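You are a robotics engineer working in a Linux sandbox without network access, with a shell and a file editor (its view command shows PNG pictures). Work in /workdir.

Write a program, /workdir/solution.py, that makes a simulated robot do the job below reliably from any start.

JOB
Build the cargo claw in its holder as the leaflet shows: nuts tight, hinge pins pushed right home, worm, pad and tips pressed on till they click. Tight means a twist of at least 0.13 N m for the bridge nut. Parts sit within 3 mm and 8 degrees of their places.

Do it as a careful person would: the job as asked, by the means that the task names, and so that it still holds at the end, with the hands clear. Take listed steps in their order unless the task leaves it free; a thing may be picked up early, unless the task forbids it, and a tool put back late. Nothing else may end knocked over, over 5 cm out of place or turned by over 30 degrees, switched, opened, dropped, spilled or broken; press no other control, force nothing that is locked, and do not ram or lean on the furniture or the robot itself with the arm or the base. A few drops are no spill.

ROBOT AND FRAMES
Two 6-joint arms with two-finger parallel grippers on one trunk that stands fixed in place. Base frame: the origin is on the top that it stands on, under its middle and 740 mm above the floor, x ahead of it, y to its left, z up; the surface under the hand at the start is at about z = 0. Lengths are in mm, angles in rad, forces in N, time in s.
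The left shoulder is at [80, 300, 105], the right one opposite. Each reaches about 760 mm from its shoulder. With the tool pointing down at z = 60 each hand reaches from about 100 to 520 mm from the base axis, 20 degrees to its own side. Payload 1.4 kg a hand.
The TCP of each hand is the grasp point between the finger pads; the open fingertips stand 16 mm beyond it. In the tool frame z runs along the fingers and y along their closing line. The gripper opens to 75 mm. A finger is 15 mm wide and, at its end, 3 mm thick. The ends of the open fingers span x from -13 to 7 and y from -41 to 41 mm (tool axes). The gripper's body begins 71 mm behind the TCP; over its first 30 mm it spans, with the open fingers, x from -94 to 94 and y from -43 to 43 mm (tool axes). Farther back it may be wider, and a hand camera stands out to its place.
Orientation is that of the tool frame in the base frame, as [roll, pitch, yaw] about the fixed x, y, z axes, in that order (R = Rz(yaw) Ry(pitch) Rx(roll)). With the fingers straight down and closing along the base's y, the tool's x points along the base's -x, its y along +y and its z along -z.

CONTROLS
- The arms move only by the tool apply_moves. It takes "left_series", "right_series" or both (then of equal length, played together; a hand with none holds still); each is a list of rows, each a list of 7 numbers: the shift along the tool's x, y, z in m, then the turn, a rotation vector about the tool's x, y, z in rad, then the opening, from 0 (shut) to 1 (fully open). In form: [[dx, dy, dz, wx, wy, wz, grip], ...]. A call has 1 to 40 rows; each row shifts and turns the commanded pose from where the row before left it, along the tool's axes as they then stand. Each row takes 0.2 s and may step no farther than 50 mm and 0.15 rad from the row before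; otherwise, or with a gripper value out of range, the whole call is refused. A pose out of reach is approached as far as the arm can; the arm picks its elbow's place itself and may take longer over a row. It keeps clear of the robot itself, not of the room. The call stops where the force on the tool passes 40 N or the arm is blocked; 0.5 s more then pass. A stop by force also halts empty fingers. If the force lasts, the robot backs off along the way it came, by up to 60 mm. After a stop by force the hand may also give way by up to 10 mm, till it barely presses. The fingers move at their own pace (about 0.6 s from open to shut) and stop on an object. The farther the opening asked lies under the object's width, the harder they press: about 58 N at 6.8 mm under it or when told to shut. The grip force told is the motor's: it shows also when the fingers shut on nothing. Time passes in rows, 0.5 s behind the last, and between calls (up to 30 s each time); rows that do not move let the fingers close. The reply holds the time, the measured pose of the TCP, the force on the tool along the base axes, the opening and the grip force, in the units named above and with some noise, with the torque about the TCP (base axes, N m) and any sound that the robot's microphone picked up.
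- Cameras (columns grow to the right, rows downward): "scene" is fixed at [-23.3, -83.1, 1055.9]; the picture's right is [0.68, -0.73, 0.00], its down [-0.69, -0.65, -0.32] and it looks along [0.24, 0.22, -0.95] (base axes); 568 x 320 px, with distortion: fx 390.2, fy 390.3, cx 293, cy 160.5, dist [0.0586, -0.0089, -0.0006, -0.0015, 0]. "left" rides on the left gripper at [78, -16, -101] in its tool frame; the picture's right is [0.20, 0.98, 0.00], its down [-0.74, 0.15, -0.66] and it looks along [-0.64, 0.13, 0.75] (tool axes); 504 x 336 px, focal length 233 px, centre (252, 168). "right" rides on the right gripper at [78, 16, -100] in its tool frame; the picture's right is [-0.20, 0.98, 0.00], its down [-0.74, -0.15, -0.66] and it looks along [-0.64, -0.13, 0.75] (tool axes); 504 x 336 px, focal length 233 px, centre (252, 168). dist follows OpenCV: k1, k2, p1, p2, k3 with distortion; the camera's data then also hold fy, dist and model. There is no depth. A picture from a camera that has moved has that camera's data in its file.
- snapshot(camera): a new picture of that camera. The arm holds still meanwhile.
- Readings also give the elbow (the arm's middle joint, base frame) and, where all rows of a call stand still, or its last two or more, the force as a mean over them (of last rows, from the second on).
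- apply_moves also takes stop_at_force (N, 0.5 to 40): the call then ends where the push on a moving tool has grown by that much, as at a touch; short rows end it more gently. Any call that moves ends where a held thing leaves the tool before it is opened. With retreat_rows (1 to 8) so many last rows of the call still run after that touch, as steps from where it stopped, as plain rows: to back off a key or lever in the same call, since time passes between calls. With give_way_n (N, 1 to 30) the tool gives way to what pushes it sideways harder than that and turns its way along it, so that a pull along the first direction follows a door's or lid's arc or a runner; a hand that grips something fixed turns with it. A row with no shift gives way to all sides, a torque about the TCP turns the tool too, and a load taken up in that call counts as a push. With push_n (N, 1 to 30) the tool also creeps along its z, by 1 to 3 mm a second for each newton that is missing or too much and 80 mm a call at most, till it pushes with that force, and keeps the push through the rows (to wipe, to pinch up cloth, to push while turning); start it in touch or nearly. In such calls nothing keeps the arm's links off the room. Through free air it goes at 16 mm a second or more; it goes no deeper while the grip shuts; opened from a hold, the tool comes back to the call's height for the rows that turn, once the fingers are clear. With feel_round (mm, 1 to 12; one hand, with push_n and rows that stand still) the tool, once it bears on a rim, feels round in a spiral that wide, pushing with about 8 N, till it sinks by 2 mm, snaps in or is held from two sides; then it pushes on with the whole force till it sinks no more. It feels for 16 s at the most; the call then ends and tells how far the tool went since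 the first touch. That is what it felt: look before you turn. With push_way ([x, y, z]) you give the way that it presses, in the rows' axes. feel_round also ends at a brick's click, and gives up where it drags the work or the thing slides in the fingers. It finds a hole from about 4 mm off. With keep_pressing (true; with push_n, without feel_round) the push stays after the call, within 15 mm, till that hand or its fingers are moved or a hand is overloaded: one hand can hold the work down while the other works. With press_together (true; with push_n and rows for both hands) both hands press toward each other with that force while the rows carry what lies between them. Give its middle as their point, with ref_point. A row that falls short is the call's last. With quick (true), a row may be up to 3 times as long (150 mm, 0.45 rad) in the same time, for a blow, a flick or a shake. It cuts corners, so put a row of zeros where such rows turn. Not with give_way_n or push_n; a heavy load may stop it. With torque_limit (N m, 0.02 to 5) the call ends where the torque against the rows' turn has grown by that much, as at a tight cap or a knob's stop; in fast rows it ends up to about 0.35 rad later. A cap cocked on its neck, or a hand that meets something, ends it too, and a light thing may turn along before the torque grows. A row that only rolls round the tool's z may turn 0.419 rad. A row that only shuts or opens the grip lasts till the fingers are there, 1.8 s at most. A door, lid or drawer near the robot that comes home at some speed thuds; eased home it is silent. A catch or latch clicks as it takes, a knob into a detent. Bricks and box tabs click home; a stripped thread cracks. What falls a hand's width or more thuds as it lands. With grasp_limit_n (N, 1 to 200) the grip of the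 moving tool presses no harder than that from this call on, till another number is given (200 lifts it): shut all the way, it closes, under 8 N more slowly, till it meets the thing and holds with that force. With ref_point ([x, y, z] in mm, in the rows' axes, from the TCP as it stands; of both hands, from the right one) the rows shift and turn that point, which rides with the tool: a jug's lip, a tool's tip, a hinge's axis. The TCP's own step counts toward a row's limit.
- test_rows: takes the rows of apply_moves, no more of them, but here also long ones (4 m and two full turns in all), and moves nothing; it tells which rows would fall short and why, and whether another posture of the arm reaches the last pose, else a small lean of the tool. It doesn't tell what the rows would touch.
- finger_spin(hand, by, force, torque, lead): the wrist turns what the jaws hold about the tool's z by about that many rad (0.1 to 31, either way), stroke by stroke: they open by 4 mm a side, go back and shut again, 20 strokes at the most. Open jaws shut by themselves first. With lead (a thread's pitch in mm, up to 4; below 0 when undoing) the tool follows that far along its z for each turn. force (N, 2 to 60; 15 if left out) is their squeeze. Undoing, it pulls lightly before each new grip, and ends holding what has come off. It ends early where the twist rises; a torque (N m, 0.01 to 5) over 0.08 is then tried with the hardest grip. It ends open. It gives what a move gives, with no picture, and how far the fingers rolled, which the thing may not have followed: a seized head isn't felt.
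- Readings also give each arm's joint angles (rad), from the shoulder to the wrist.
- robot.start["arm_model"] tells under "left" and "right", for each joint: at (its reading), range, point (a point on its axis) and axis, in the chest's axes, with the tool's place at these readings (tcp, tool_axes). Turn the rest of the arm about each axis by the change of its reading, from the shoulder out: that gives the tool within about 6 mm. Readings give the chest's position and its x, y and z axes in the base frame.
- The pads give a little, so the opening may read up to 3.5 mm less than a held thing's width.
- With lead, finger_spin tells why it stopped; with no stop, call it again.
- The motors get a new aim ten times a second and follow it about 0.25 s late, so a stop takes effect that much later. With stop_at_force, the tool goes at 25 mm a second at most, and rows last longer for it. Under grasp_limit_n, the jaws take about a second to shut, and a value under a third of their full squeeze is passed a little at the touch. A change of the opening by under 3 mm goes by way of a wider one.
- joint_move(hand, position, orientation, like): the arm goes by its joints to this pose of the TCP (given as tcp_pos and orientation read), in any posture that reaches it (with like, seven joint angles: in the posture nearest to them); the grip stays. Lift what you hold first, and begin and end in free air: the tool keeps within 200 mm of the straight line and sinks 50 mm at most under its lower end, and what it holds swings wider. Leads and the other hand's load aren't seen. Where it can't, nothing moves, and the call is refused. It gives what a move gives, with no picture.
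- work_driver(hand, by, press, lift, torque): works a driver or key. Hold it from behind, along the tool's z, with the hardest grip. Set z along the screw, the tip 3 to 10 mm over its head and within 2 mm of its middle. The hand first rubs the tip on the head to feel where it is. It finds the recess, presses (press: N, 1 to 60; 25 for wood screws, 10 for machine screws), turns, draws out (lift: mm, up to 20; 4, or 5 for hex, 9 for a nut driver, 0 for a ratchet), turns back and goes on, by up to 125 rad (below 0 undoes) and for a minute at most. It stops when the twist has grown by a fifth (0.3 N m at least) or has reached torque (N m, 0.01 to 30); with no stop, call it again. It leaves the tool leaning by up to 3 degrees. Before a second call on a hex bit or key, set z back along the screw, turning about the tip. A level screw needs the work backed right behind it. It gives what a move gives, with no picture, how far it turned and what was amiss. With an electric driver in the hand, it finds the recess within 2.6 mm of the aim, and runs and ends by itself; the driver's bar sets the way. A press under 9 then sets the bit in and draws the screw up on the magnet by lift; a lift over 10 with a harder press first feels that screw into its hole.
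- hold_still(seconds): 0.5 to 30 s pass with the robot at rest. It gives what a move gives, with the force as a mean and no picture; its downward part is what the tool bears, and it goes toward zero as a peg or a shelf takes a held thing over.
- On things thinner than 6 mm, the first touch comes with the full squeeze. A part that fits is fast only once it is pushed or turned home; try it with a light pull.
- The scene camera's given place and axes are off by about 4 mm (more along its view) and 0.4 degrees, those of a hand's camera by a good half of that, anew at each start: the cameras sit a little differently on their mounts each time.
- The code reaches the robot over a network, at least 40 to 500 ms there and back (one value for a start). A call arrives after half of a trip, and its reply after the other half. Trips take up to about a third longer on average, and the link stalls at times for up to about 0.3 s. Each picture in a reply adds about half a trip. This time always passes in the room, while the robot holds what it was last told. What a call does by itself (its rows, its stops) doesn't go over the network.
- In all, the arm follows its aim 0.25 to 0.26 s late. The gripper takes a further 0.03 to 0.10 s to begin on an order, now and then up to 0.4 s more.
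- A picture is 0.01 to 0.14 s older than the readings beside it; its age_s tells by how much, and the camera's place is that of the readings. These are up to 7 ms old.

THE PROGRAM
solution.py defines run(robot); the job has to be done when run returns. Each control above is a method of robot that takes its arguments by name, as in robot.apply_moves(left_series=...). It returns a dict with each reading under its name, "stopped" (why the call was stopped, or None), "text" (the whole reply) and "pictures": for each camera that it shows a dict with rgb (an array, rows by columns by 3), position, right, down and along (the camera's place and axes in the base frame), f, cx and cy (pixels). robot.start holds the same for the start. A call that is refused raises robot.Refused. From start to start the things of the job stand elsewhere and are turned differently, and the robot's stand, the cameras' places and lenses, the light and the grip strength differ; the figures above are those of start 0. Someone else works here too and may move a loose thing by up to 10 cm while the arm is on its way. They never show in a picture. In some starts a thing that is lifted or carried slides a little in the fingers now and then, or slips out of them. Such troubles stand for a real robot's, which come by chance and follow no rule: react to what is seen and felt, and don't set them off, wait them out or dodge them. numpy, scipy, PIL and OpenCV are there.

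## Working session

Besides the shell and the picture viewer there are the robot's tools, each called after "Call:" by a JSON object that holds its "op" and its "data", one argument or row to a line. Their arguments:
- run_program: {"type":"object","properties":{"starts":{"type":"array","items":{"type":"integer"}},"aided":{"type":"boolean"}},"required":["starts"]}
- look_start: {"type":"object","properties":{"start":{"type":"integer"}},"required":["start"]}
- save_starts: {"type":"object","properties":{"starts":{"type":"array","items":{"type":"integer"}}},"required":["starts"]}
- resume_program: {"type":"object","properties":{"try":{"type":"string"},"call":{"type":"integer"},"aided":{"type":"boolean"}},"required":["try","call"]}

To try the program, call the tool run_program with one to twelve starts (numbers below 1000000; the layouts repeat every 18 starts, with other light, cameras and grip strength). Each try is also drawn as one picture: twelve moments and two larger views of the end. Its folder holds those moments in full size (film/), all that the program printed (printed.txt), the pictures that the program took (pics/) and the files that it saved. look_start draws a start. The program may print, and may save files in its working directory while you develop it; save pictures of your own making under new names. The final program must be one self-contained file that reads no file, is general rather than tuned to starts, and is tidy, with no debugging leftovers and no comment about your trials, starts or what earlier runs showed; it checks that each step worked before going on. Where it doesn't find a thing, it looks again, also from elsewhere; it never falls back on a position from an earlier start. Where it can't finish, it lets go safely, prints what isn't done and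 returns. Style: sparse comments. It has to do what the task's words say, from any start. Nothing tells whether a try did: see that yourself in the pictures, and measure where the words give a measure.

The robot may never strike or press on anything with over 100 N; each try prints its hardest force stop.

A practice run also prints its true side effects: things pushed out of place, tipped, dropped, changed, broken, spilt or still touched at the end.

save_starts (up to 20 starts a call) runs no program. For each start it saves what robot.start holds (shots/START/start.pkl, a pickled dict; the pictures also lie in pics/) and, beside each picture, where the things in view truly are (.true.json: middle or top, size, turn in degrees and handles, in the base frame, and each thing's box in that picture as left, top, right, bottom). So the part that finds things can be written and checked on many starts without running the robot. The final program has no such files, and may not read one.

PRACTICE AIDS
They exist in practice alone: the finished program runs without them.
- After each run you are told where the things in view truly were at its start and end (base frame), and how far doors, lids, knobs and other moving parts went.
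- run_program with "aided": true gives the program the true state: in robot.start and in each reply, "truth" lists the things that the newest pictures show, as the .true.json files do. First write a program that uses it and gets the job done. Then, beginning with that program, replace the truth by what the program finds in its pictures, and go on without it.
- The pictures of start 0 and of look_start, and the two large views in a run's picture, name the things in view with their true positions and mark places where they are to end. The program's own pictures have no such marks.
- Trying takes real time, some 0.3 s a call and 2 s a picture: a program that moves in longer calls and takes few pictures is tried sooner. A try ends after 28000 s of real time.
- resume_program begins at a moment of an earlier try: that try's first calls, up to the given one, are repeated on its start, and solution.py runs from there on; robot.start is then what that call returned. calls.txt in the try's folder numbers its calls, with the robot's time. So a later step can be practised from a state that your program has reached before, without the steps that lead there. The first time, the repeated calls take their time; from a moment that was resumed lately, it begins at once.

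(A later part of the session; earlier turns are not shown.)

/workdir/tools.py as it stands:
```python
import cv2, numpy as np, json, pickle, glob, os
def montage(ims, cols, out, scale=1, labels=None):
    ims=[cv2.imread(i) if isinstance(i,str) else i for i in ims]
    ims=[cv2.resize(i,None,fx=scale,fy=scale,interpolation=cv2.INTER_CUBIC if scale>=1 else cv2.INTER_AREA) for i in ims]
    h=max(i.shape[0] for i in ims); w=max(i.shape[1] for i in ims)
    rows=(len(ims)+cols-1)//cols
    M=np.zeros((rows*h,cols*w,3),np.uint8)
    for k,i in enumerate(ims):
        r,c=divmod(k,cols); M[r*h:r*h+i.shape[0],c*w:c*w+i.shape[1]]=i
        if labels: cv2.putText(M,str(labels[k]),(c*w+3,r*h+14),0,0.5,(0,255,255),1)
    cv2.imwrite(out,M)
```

```bash
cd /workdir; wc -l src/*.py lib.py drive.py; cat drive.py; cat lib.py
```

```text
   115 src/a_math.py
   171 src/b_solid.py
   197 src/c_fit.py
   422 src/d_arm.py
   175 src/e_parts.py
   256 src/f_world.py
   114 src/f_zfallen.py
    85 src/g_space.py
   225 src/h_bench.py
   178 src/i_plan.py
   372 src/j_hand.py
   290 src/k_job.py
   147 lib.py
    65 drive.py
  2812 total
import sys; sys.path.insert(0,'/workdir')
from lib import *
import traceback,resource
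CAP=930
class Cap(Exception): pass
def alltruth(b,kind): return [(t['centre'],t['yaw'],t['foot_top_z']) for t in b.robot.truth or [] if SH.get(t['name'])==kind.name]
def drop_test(b,kind,rng,onto):
    part=b.loose(kind)[int(rng.integers(len(b.loose(kind))))]; others=[t for t in b.all(kind) if t is not part]
    def table(): 
        S=next(b.spots(kind,kind.upright)); return S
    def drop():
        if part not in b.things: return
        S=table(); M=b.moves([part],S); m=b.plan(part,min(S,key=lambda s:M[part,s].cost))
        if m is NO_MOVE: raise Setback('no pick')
        log('MOVE %.0f'%b.robot.clock,kind.name,m.arm.name,'for drop'); b.pick(m); arm=m.arm
        for _ in range(300):
            d=rng.uniform(-1,1,2)*(60 if onto else 170); p=b.holder.centre()*[1,1,0]+np.r_[d,rng.uniform(110,140) if onto else rng.uniform(50,130)]+UP*45*(kind is FINGER)
            if not onto and (abs(d).max()<105 or not 150<p[0]<340): continue
            q=arm.joints_for(frame((turn_z(rng.uniform(-40,40))@arm.tool())[:3,:3],p))
            if arm.link.room(q)>0.1 and b.terrain(arm).around(arm,q[None],b.load_points(arm,arm.width))[0]>=5: break
        b.travel(arm,q); log('DROP %.0f'%b.robot.clock,kind.name,part.centre().round()); arm.wait(2,part.width+5); arm.shut()
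        try: b.check_grip(arm)
        except Setback: pass
    b.attempt(drop,2)
    def step():
        P=[t for t in b.find(kind) if t not in others]
        if not P: raise Setback('not found')
        p=P[-1]
        if kind.stands(p.pose()) and abs(p.pose()[2,3]-kind.upright[2,3])<1 and getattr(p,'moved',0): return True
        S=table(); M=b.moves([p],S) if kind.stands(p.pose()) else None
        seat=min(S,key=lambda s:M[p,s].cost) if M else S[0]
        m=b.next_move(p,seat)
        if m is NO_MOVE: b.forget(p); raise Setback('unreachable')
        b.transfer(m); p.moved=1
    for _ in range(4):
        if b.attempt(step,3): return log('RECOVERED %.0f'%b.robot.clock,kind.name,alltruth(b,kind))
def run(robot):
    n=int(re.findall(r'start(\d+)',os.getcwd())[0])
    robot=Spy(robot); b=Job(robot); pickle.dump(robot.start,open('start.pkl','wb')); spy_views(b)
    fill,send=Job.fill,Arm.send
    def snd(a,*k,**o):
        if robot.clock>CAP: raise Cap()
        return send(a,*k,**o)
    def fil(b,seats):
        if seats[0].kind in (BUSH,BRIDGE,PAD): return [b.holder]
        if seats[0].kind is NUT: return []
        return fill(b,seats)
    Job.fill,Arm.send=fil,snd
    try:
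        b.wake(); b.attempt(b.survey,2); dump(b)
        log('SURVEY',robot.clock,[a.name for a in b.hands],b.ends,{k.name:len(b.all(k)) for k in PARTS if len(b.all(k))!=k.count})
        if n in (0,7,11,15): list(b.build()); b.finish()
        else:
            rng=np.random.default_rng(n)
            K={1:'tip finger servo pin nut',2:'finger tip worm pad pin',3:'pin tip finger bush bridge',4:'tip nut finger pin worm',
               5:'finger pad tip pin servo',6:'tip bridge finger nut pin',9:'finger pin bush tip pad',13:'tip servo finger worm pin'}[n].split()
            for i,k in enumerate(K*2):
                try: drop_test(b,KINDS[k],rng,(i+n)%3==0)
                except Setback as e: log('FAILED %.0f'%robot.clock,k,e); KINDS[k].count=len(b.all(KINDS[k]))
                except ValueError: log('CRASH',traceback.format_exc()[-500:])
                checkpoint(b)
    except Cap: log('CAPPED')
    except Exception: log('CRASH',traceback.format_exc()[-900:])
    log('END',robot.clock,len(RECORD),'cpu %.0f'%time.process_time(),'rss',resource.getrusage(0).ru_maxrss//1000)
    pickle.dump(RECORD,open('rec.pkl','wb')); dump(b,'end.pkl')
import glob,os,sys,pickle,time
sys.path.insert(0,'/workdir')
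for _f in sorted(glob.glob('/workdir/src/*.py')): exec(compile(open(_f).read(),_f,'exec'))
from tools import montage
np.set_printoptions(precision=2,suppress=True,linewidth=170)
def draw(pic,lines,k=3,win=None,gam=0.7):
    im=pic.rgb[:,:,::-1]
    if win is None: win=(0,0,504,336)
    x0,y0,w,h=win
    M=np.array([[k,0,-k*x0+(k-1)/2],[0,k,-k*y0+(k-1)/2]],float)
    o=cv2.warpAffine(im,M,(int(w*k),int(h*k)),flags=cv2.INTER_CUBIC); o=(255*np.clip(o/230.,0,1)**gam).astype(np.uint8)
    for uv,c in lines:
        for i,p in enumerate(uv):
            q=M@[p[0],p[1],1]
            if abs(q).max()>1e4: continue
            cc=c if isinstance(c,tuple) else ((0,200,0) if c[i]>0.3 else (0,0,255))
            cv2.circle(o,(int(q[0]*8),int(q[1]*8)),8,cc,-1,cv2.LINE_AA,3)
    return o
def fituv(f): return (f.line.pic.project(apply(f.T,f.line.X)),f.w)
class Fake:
    def __init__(s,n): s.start=pickle.load(open(f'/workdir/shots/{n}/start.pkl','rb'))
DOWN=np.diag([-1,1,-1.])
def lean(a,t,p=(0,0,0),roll=0): return frame((turn_z(a)@turn_y(-t)@turn_z(roll))[:3,:3]@DOWN,p)
def which(robot):
    p=robot.start['pictures']['scene']['position']
    return int(np.argmin([np.linalg.norm(pickle.load(open(f'/workdir/shots/{s}/start.pkl','rb'))['pictures']['scene']['position']-p) for s in range(18)]))
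def notes(t): return [l for l in t.split('\n') if l.strip() and not any(l.startswith(k) for k in ('clock','left_','right_','chest')) and 'allow a turn' not in l and l!='taken' and not l.startswith(('stops so far','hardest press'))]
LOG=open('log.txt','w') if 'runs' in os.getcwd() else sys.stdout
def log(*a): print(*a,file=LOG,flush=True)
RECORD=[]; FITS=[]
class Spy:
    "wraps the robot: keeps the last truth"
    def __init__(s,robot): s.r=robot; s.start=robot.start; s.Refused=robot.Refused; s.truth=robot.start.get('truth'); s.clock=0; s.calls=0
    def __getattr__(s,k):
        f=getattr(s.r,k)
        def g(*a,**kw):
            r=f(*a,**kw); s.calls+=1; s.last=r; s.clock=r.get('clock',s.clock)
            if k=='snapshot': s.truth=r.get('truth')
            return r
        return g
def record(v,b,**kw):
    A=v.arm; os.makedirs('mine',exist_ok=True); j=os.path.abspath('mine/%03d.png'%len(RECORD)); cv2.imwrite(j,v.pic.rgb[:,:,::-1],[cv2.IMWRITE_PNG_COMPRESSION,1])
    RECORD.append(dict(h=A.name,png=j,f=v.pic.f,c=v.pic.centre+0.5,q=[a.q.copy() for a in b.arms],way=A.way.copy(),w=[a.width for a in b.arms],truth=b.robot.truth,C=A.camera()[0],**kw))
def replay(b,r):
    for a,q,w in zip(b.arms,r['q'],r['w']): a.note(a.link.pose(q)); a.width=w
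    A=b.arms[r['h']=='right']; A.way=r['way'].copy()
    return A,Picture(dict(rgb=rgb_of(r),f=r['f'],cx=r['c'][0],cy=r['c'][1]))
def refine(builder,P,obs,fixed=(),iters=4,psig=3.0,wide=2.0,verbose=True):
    """obs: list of dict(pic,T,T0,cov,others). joint fit of parameters and poses"""
    keys=[k for k in P if k not in fixed]; P=dict(P); P0=dict(P)
    for it in range(iters):
        sh=Shape(builder(P)); dV=[]
        for k in keys:
            Q=dict(P); Q[k]+=0.01; dV.append((np.vstack([V for V,_ in builder(Q)])-sh.V)/0.01)
        dV=np.array(dV); A=np.eye(len(keys))/psig**2; b=np.array([(P0[k]-P[k]) for k in keys])/psig**2; sc=[]
        for o in obs:
            f=Fit(o['pic'],sh,o['T0'],o['cov'],o.get('others',()),o['T'],(wide if it<iters-2 else 1.2,),step=o.get('step',2.5))
            o['T']=f.T; o['fit']=f; l=f.line; sc.append(f.score)
            if f.count<6: continue
            r,w,J=l.match(f.T,wide*0.7 if it<iters-2 else 0.8)
            e=sh.ends[l.edge]; dX=dV[:,e[:,0]]*(1-l.t)[None,:,None]+dV[:,e[:,1]]*l.t[None,:,None]
            K=np.einsum('knj,nj->nk',dX,J[:,:3]); pr=inv(o['cov'])
            Hjj=J.T@(J*w[:,None])+pr; Hjk=J.T@(K*w[:,None]); gj=J.T@(w*r)-pr@untwist(inv(o['T0'])@f.T)
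            A+=K.T@(K*w[:,None])-Hjk.T@np.linalg.solve(Hjj,Hjk); b+=K.T@(w*r)-Hjk.T@np.linalg.solve(Hjj,gj)
        d=np.linalg.solve(A,b)
        for k,x in zip(keys,d): P[k]+=x
    sd=np.sqrt(np.diag(inv(A)))
    if verbose: print('score',np.mean(sc).round(3),', '.join('%s=%.2f'%(k,P[k])+('?' if s>0.25 else '') for k,s in zip(keys,sd)))
    return P
def G(p): return type('o',(),p)
SH={'bearing bridge':'bridge','bridge nut':'nut','bronze bush':'bush','claw servo':'servo','hinge pin':'pin','palm pad':'pad','rubber tip':'tip','toothed finger':'finger','worm gear':'worm'}
def tpose(t):
    "pose of my model from a truth entry (upright things)"
    n=SH[t['name']]; c=t['centre']; y=t['yaw']; T=shift(c[0],c[1],t['foot_top_z'][0])
    if n=='servo': return T@turn_z(y+90)@shift(0,-10.1)
    if n=='finger': return T@turn_z(y)@shift(1.3)
    if n=='bridge': return T@turn_z(y+90)
    if n=='pin': return shift(*c)@turn_z(y+90)@shift(1)
    return T@turn_z(y)
class Rec:
    def __init__(s,d): s.start=pickle.load(open(d+'/start.pkl','rb')); s.rec=pickle.load(open(d+'/rec.pkl','rb'))
    def truths(s):
        T={}
        for r in s.rec:
            for t in r['truth'] or []:
                if t['name'] in SH: T[(t['name'],tuple(t['centre']))]=t
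        return [T[k] for k in sorted(T)]
DBG=[]
def spy_views(b):
    "record every view"
    old=View.__init__
    def init(v,arm,things,pic=None):
        old(v,arm,things,pic)
        if pic is None: record(v,b,tag=sys._getframe(1).f_code.co_name,clock=b.robot.clock)
    View.__init__=init
def truth_error(b,TR):
    o=[]
    for th in b.things:
        m=[t for t in TR if SH.get(t['name'])==th.kind.name and norm(tpose(t)[:3,3]-th.pose()[:3,3])<25]
        if m:
            e=tpose(m[0])[:3,3]-th.pose()[:3,3]; dy=0 if th.kind.round else wrap(yaw_of(tpose(m[0]))-yaw_of(th.pose()),360/len(th.kind.turns) if th.kind is not PIN else 360)
            if norm(e)>3.5 or abs(dy)>4: o.append('%s e%.0f y%.0f'%(th.kind.name,norm(e),dy))
        else: o.append('%s@%s/%.0f'%(th.kind.name,th.pose()[:2,3].round().astype(int),yaw_of(th.pose())))
    return ' '.join(o)
def dump(b,name='bench.pkl'):
    r=b.robot; b.robot=None
    for a in b.arms: a.robot=None
    class P(pickle.Pickler):
        def persistent_id(s,o):
            if isinstance(o,Kind): return ('k',o.name)
            if isinstance(o,Shape):
                for k in KINDS.values():
                    if k.shape is o: return ('s',k.name)
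    P(open(name,'wb')).dump(b); b.robot=r
    for a in b.arms: a.robot=r
def undump(name,robot=None):
    class U(pickle.Unpickler):
        def persistent_load(s,p): return KINDS[p[1]] if p[0]=='k' else KINDS[p[1]].shape
    b=U(open(name,'rb')).load(); b.robot=robot
    for a in b.arms: a.robot=robot
    return b
KINDS={k.name:k for k in PARTS+[HOLDER,RACK]}
SHOWN=[0]
def show(view,fits):
    "log the fits of a view and keep a picture of them"
    SHOWN[0]+=1; n=len(RECORD)-1
    log('    #%d'%n,' '.join('%s:%.2f/%.1f%s'%(t.kind.name,f.score,f.surprise,'' if f.good else '!') for t,f in fits), (untwist(inv(shift(*PINCH))@fits[0][0].local())[:3] if isinstance(fits[0][0].parent,Arm) else ''))
    if RECORD: RECORD[-1]['fits']=[(t.kind.name,f.T,f.good,f.line.pic.project(apply(f.T,f.line.X)).astype(np.float32),getattr(f,'w',np.zeros(len(f.line))).astype(np.float32)) for t,f in fits]; RECORD[-1]['items']=[(t.kind.name,inv(view.arm.camera()[0])@t.pose()) for t in view.things]; RECORD[-1]['lens']=view.arm.lens_pose()
def tell(b,part):
    m=[t for t in getattr(b.robot,'truth',None) or [] if SH.get(t['name'])==part.kind.name and norm(t['centre']-part.centre())<25]
    h=[t for t in getattr(b.robot,'truth',None) or [] if 'holder' in t['name']]
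    return ['true %s yaw %s z %s'%(np.array(t['centre']),t['yaw'],t['foot_top_z']) for t in m]
def checkpoint(b):
    if 'runs' in os.getcwd():
        n=b.robot.calls; dump(b,'bench%d.pkl'%n); log('CHECKPOINT',n,b.robot.clock,'cpu %.0f'%time.process_time()); pickle.dump(RECORD,open('rec.pkl','wb'))

def rgb_of(r): return cv2.imread(r['png'])[:,:,::-1].copy() if isinstance(r['png'],str) else cv2.imdecode(r['png'],1)
def pic_of(r): return Picture(dict(rgb=rgb_of(r),f=r['f'],cx=r['c'][0],cy=r['c'][1]))
def resume(robot,path):
    "continue from a checkpoint pickle"
    robot=Spy(robot); b=undump('/workdir/runs/'+path,robot); robot.calls=int(re.findall(r'\d+',path)[-1]); robot.clock=robot.start['clock']; spy_views(b)
    b.__dict__.setdefault('shunned',[])
    for a in b.arms:
        if not hasattr(a,'flex'): a.flex,a.strain=b.belief.add(0,a.FLEX/2),np.zeros(6)
    return b
BIAS=[0]
def TEST_BIAS(k): return BIAS[0]*(k==0)
```

```bash
cd /workdir; cat src/k_job.py
```

```text
# ---------------------------------------------------------------- the job

NUT_HOME, PITCH, TIGHT, STROKE = 88.2, 0.8, 0.25, 8
SNAP = (6.5, 10.5, 15, 20)
TIME_ALLOWED = 3600


def pokes():
    """Tool poses in which the jaws' tips are foremost along x, at the origin, as far up as a pin's head goes."""
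    points = hand_points(2)
    for lean, cant, heading in itertools.product(range(0, 41, 10), (0, -15, 15), range(0, 360, 30)):
        T = shift(z=-0.5) @ turn_x(cant) @ turn_y(-lean) @ pointing(heading, 0) @ shift(-1, 0, -15)
        X = apply(T, points)
        x, y, z = max(X[(X[:, 2] < 8) & (abs(X[:, 1]) < 7)], key=lambda point: point[0] - 0.02 * point[2])
        if z < 3:
            yield moved(T, (-x, -y / 2, 0))


POKES = np.array(list(pokes()))


class Job(Handler):
    def __init__(self, robot):
        super().__init__(robot)
        self.shunned, self.lost = [], {}

    def find(self, kind):
        if len(self.all(kind)) < kind.count:
            self.recover(kind, self.lost.get(kind.name, self.holder.centre()))
        if not self.loose(kind):
            raise Setback(f"no {kind.name} was found")
        return self.loose(kind)

    def transfer(self, move):
        log("MOVE %.0f" % self.robot.clock, move.seat.kind.name, move.arm.name, "%.1f" % move.cost, move.part.centre().round(), "->", move.seat.pose()[:3, 3].round(), "lean %.0f" % angle(move.hold[:3, 2], -UP), apply(move.hold, PINCH), move.out)  #dev
        # A stance that fails stays on this list.
        self.shunned.append((move.arm.name, move.part.pose() @ move.hold, 6))
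        self.pick(move)
        self.shunned[-1] = move.arm.name, move.put, 2
        self.place(move.arm, move.seat)
        self.shunned.pop()

    def put_down(self, arm):
        """Stands the held part on bare table, or else lays it there."""
        self.check_grip(arm)
        part, terrain = arm.held, self.terrain(arm)
        cost = lambda spot: self.stance_for(arm, spot, terrain).cost + norm(spot.T[:3, 3] - arm.tool()[:3, 3]) / 100
        as_held = resting(turn_y(180), self.load_points(arm, arm.width + LOOSE)) @ part.local()
        for rest, askew in ((part.kind.upright, False), (part.kind.upright, True), (part.kind.side, True), (moved(as_held, 4 * UP), False)):
            spots = [(cost(spot), spot) for spots in self.spots(part.kind, rest, askew) for spot in spots]
            least, spot = min(spots, key=lambda pair: pair[0], default=(np.inf, None))
            if np.isfinite(least):
                return self.place(arm, spot)
        raise Setback(f"there is no place for the {part.kind.name}")

    def free_hands(self):
        for arm in self.arms:
            if arm.refuge is not None:
                arm.relax()
                if not arm.held and arm.squeeze > 5:
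                    arm.wait(3, max(arm.width, NUT.widths[0]) + 8)
                self.leave(arm, 35)
            if arm.held:
                self.put_down(arm)

    def attempt(self, step, tries):
        """Repeats a step until it succeeds, with free hands for each new try."""
        for _ in range(tries):
            try:
                self.free_hands()
                return step()
            except (Setback, self.robot.Refused) as setback:
                log("SETBACK %.0f" % self.robot.clock, setback)  #dev
                trouble = str(setback)
            if max(arm.clock for arm in self.arms) > TIME_ALLOWED:
                break
        raise Setback(trouble)

    def fill_one(self, seats):
        empty = [seat for seat in seats if not seat.part]
        if not empty:
            return
        parts = self.find(seats[0].kind)
        for part, seat in itertools.product(parts, empty):
            *aside, short = self.offset(part, seat)
            if norm(aside) < 4 and -seat.sinks - 4 < short < seat.entry + 2:
                part.exit = -seat.way() * (seat.entry + HOVER - short)
        part, seat = self.next_pair(parts, empty) if len(empty) > 1 else (parts[0], empty[0])
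        for _ in range(3):
            move = self.next_move(part, seat)
            if move is NO_MOVE:
                self.forget(part)
                raise Setback(f"the {part.kind.name} cannot be reached")
            self.transfer(move)
            if seat.part or part not in self.things:
                return

    def fill(self, seats):
        for _ in range(len(seats) + 6):
            self.attempt(lambda: self.fill_one(seats), 8)
            checkpoint(self)  #dev
            if all(seat.part for seat in seats):
                return [seat.part for seat in seats]
        raise Setback(f"the {seats[0].kind.name} cannot be brought to its place")

    def measure_pins(self, pins):
        """Looks from above how far the pins are in. One that is not there is forgotten."""
        readings, absences = dict.fromkeys(pins, 0), dict.fromkeys(pins, 0)
        for pin in pins:
            pin.put(self.holder, pin.seat.T @ shift(-1.5), spread([4, 0.4, 0.4], [4, 3, 3]))
        for view in self.views_round(np.mean([pin.centre() for pin in pins], 0), (220, 230, 250, 230, 280)):
            for pin in pins:
                if view.sees(pin) and 50 < angle(pin.centre() - view.arm.camera()[0][:3, 3], pin.seat.way()) < 130:
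                    fit = view.measure(pin, 0.68)
                    readings[pin] += fit.good
                    absences[pin] += fit.shown > 0.4 and fit.tinted < 0.3
            show(view, FITS)  #dev
            if min(readings.values()) > 1:
                break
        log("PINS %.0f" % self.robot.clock, list(readings.values()), np.array([self.offset(pin, pin.seat)[2] for pin in pins]), [tell(self, pin) for pin in pins])  #dev
        for pin in pins:
            if absences[pin] > 1 and not readings[pin]:
                self.forget(pin)

    def poke(self, pin):
        """Pushes a pin home by the end of its head, with the tips of the jaws."""
        seat, way = pin.seat, pin.seat.way()
        end = moved(seat.pose(), apply(pin.pose(), (-PIN_HEAD, 0, 0)) - seat.pose()[:3, 3] - 5 * way)
        choices = []
        for arm in self.hands:
            terrain, poses = self.terrain(arm), end @ POKES
            cost = np.max([self.ease(arm, terrain, moved(poses, UP * rise), hand_points(2)[::2]) for rise in (0, 12, 25)], 0)
            cost += self.ease(arm, self.terrain(arm, pin), moved(poses, 8 * way), hand_points(2)[::2])
            choices += [(c + 0.7 * (arm is not self.active), arm, T) for c, T in zip(cost, poses) if np.isfinite(c)]
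        for _, arm, T in sorted(choices, key=lambda choice: choice[0])[:8]:
            self.use(arm)
            if arm.admits(T):
                break
        else:
            raise Setback("the pin's head cannot be reached")
        log("POKE %.0f" % self.robot.clock, arm.name, "%.1f" % _, T[:3, 2], T[:3, 0])  #dev
        tip, goal = apply(inv(T) @ end, (0, 0, 0)), inv(self.holder.pose()) @ T
        self.travel(arm, arm.joints_for(moved(T, 25 * UP)), 2)
        self.gauge(View(arm, self.things))
        T = self.holder.pose() @ goal
        arm.refuge = moved(T, 25 * UP)
        self.go(arm, 35, arm.refuge, T, rest=2)
        arm.settle(T, tip, leeway(way, 1.5, 2.5, 4, 4))
        log("  poking", arm.error(T, tip)[:3], arm.force)  #dev
        arm.advance(way, tip, 7 + max(self.offset(pin, seat)[2], 0))
        log("  poking", arm.error(T, tip)[:3], arm.force)  #dev
        arm.push(4 * way, tip)
        log("  poking", arm.error(T, tip)[:3], arm.force)  #dev
        arm.rock(4 * way, 0.5 * seat.axes()[:2], tip)
        log("  poking", arm.error(T, tip)[:3], arm.force)  #dev
        arm.relax()
        self.go(arm, 35, T)
        self.leave(arm)

    def fit_pins(self, seats):
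        """Puts the pins in, and goes over those that are seen to stand out."""
        unsure = seats
        for count in range(7):
            self.fill(seats)
            pins = [seat.part for seat in unsure]
            self.attempt(lambda: self.measure_pins(pins), 3)
            short = {seat: self.offset(seat.part, seat)[2] if seat.part else np.inf for seat in unsure}
            unsure = [seat for seat in unsure if short[seat] > (0.6, 1.2, 1.2, 1.6, 1.6, 2, 2)[count]]
            if not unsure:
                return
            for seat in filter(lambda seat: seat.part, unsure):
                with contextlib.suppress(Setback):
                    if short[seat] > (9, 2.5)[count % 2]:
                        self.unseat(seat.part, seat.part.pose())
                    else:
                        self.attempt(lambda: self.poke(seat.part), 2)
        raise Setback("a pin does not go home")

    def widest_sweep(self, nut):
        """The move that takes hold of a nut on its stud, and the turns that the hand can make from there."""
        turns, choices = frame(spin(2, rad(np.arange(0, -720, -STROKE)))), []
        points, home = hand_points(NUT.widths[0] + 10)[::2], moved(nut.pose(), UP * (NUT_HOME - nut.local()[2, 3]))
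        for arm in self.hands:
            terrain = self.terrain(arm, nut)
            for grip, cost in zip(NUT.grips[NUT.costs < 4], NUT.costs[NUT.costs < 4]):
                ease = np.max([self.ease(arm, terrain, moved(home @ turns @ grip, UP * rise), points) for rise in (0, 25)], 0)
                for _, run in itertools.groupby(range(len(turns)), lambda k: ease[k] < 3):
                    run = list(run)[1:-1]
                    if len(run) > 4 and ease[run[0]] < 3:
                        move = Move(30 / len(run) + cost + ease[run].mean() / 2, arm, nut, None, turns[run[0]] @ grip, NUT.widths[0], 20 * UP, None)
                        choices.append((move, turns[:len(run)]))
        if not choices:
            raise Setback("the nut cannot be reached")
        return min(choices, key=lambda choice: choice[0].cost)

    def stroke(self, arm, poses, free):
        """Turns a gripped nut through tool poses, after so many free steps one by one until it is tight.
        Returns the number of steps made."""
        reached = int(np.clip(free, 0, len(poses) - 1))
        if reached and not arm.sweep(poses[:reached + 1], -2.5 * UP, PINCH):
            return int(np.argmin([norm(rotvec(arm.tool()[:3, :3].T @ T[:3, :3])) for T in poses]))
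        while reached < len(poses) - 1 and arm.moment[2] < TIGHT and arm.width > NUT.widths[0] - 4:
            reached += 1
            arm.sweep(poses[reached:reached + 1], -2.5 * UP, PINCH)
            log("  twisted", reached, arm.moment)  #dev
        return reached

    def tighten(self, nut):
        """Screws a nut down, stroke by stroke, until the twist shows it to be tight."""
        move, turns = self.widest_sweep(nut)
        arm, opening = move.arm, move.width + 10
        log("TIGHTEN %.0f" % self.robot.clock, arm.name, "lean %.0f" % angle(move.hold[:3, 2], -UP), STROKE * len(turns))  #dev
        self.approach(move, opening)
        for count in range(3600 // (STROKE * len(turns))):
            left = nut.origin[2, 3] - NUT_HOME
            free = (left - 0.1) / PITCH * 360 / STROKE
            arm.shut(30 if free > len(turns) else 200)
            if abs(arm.width - move.width + 1) > 3:
                raise Setback("the jaws missed the nut")
            reached = self.stroke(arm, nut.pose() @ turns @ move.hold, free)
            tight = arm.moment[2] > TIGHT
            log("  stroke %.0f" % self.robot.clock, "%.2f" % left, reached, arm.moment, arm.force, arm.width, arm.squeeze, tell(self, nut))  #dev
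            nut.origin = moved(nut.origin, -UP * min(PITCH * STROKE * reached / 360, left))
            if tight:
                arm.relax()
            arm.wait(2, opening)
            if tight:
                arm.refuge = moved(arm.tool(), move.out)
                self.leave(arm)
                view = View(arm, self.things)  #dev
                log("  tight", tell(self, nut))  #dev
                if left > 1.5:
                    raise Setback("the nut binds before it is down")
                return
            arm.sweep(nut.pose() @ turns[reached::-1] @ move.hold, 0 * UP, PINCH)
            if count % 4 == 0:
                self.gauge(View(arm, self.things))
            arm.settle(nut.pose() @ move.hold, PINCH, leeway(UP, 1.8, 1.6, 3, 8), 2)
        raise Setback("the nut does not get tight")

    def build(self):
        """Does the leaflet's steps, and yields the name of each as it is done."""
        holder, snug = self.holder, spread(0.15, [0.2, 0.2, 0.01])
        servo, = self.fill([Seat(SERVO, holder, shift(z=26.65), [(8, 0.75, 0.9)], (3,), sinks=12, jams=1.5,
                                 play=spread([0.4, 0.45, 0.1], [0.15, 0.15, 0.7]))])
        yield "servo"
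        worm, = self.fill([Seat(WORM, servo, shift(z=37.5), [(6.5, 1.3, 1.3)], SNAP, True, play=snug)])
        yield "worm"
        self.fill([Seat(BUSH, worm, shift(z=21.4), [(10.6, 1.3, 1.3)], play=snug)])
        yield "bush"
        bridge, = self.fill([Seat(BRIDGE, holder, shift(z=77), [(21.65, 1.3, 1.3), (7.1, 3, 3)], (5, 9), jams=1.5)])
        yield "bridge"
        for nut in self.fill([Seat(NUT, holder, shift(x, 0, 93), [(5.65, 1.3, 1.3)], play=snug) for x in (-STUD, STUD)]):
            self.attempt(lambda: self.tighten(nut), 4)
        yield "nuts"
        self.fill([Seat(PAD, bridge, shift(z=11.65), [(6.35, 1.3, 1.3)], SNAP, True, play=snug)])
        yield "pad"
        hinge = adjoint(shift(z=HINGE[2] - 51.6))
        play = hinge @ spread([0.5, 0.25, 0.15], [0.4, 1.3, 0.6]) @ hinge.T
        ledges = [(45.5, 3.5, 4, 1.2), (28.5, 3, 3, 1.2), (22, 3, 0.7, 1.2), (5.9, 1, 3)]
        fingers = self.fill([Seat(FINGER, holder, clevis @ shift(HINGE[0], 0, 51.6), ledges, (3,), play=play)
                             for clevis in CLEVISES])
        yield "fingers"
        rolls = np.array([turn @ turn_x(deg) for turn in PIN.turns for deg in (0, -4, 4, -6.5, 6.5)])
        self.fit_pins([Seat(PIN, holder, clevis @ shift(HINGE[0], -12.9, HINGE[2]) @ turn_z(90), [(23.2, 1.4, 1.2), (16.3, 3, 3)],
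                            (5, 10), jams=-7, slack=4.5, way=(1, 0, 0), nose=(23.2, 0, 0), turns=rolls, play=spread(0.4, [3, 2, 2]))
                       for clevis in CLEVISES])
        yield "pins"
        self.fill([Seat(TIP, finger, shift(4.9, 0, 89.8), [(11.2, 1, 1)], SNAP, True) for finger in fingers])
        yield "tips"

    def finish(self):
        """Lets go of whatever is held, and takes the hands away."""
        try:
            self.attempt(lambda: self.use(None), 4)
        except Setback as trouble:
            print("The hands could not be cleared:", trouble)


def run(robot):
    job, left = Job(robot), ["servo", "worm", "bush", "bridge", "nuts", "pad", "fingers", "pins", "tips"]
    try:
        job.wake()
        job.attempt(job.survey, 3)
        for step in job.build():
            left.remove(step)
        print("The claw is built.")
    except Setback as trouble:
        print(f"Stopped: {trouble}. Not done: {', '.join(left)}.")
    job.finish()
```

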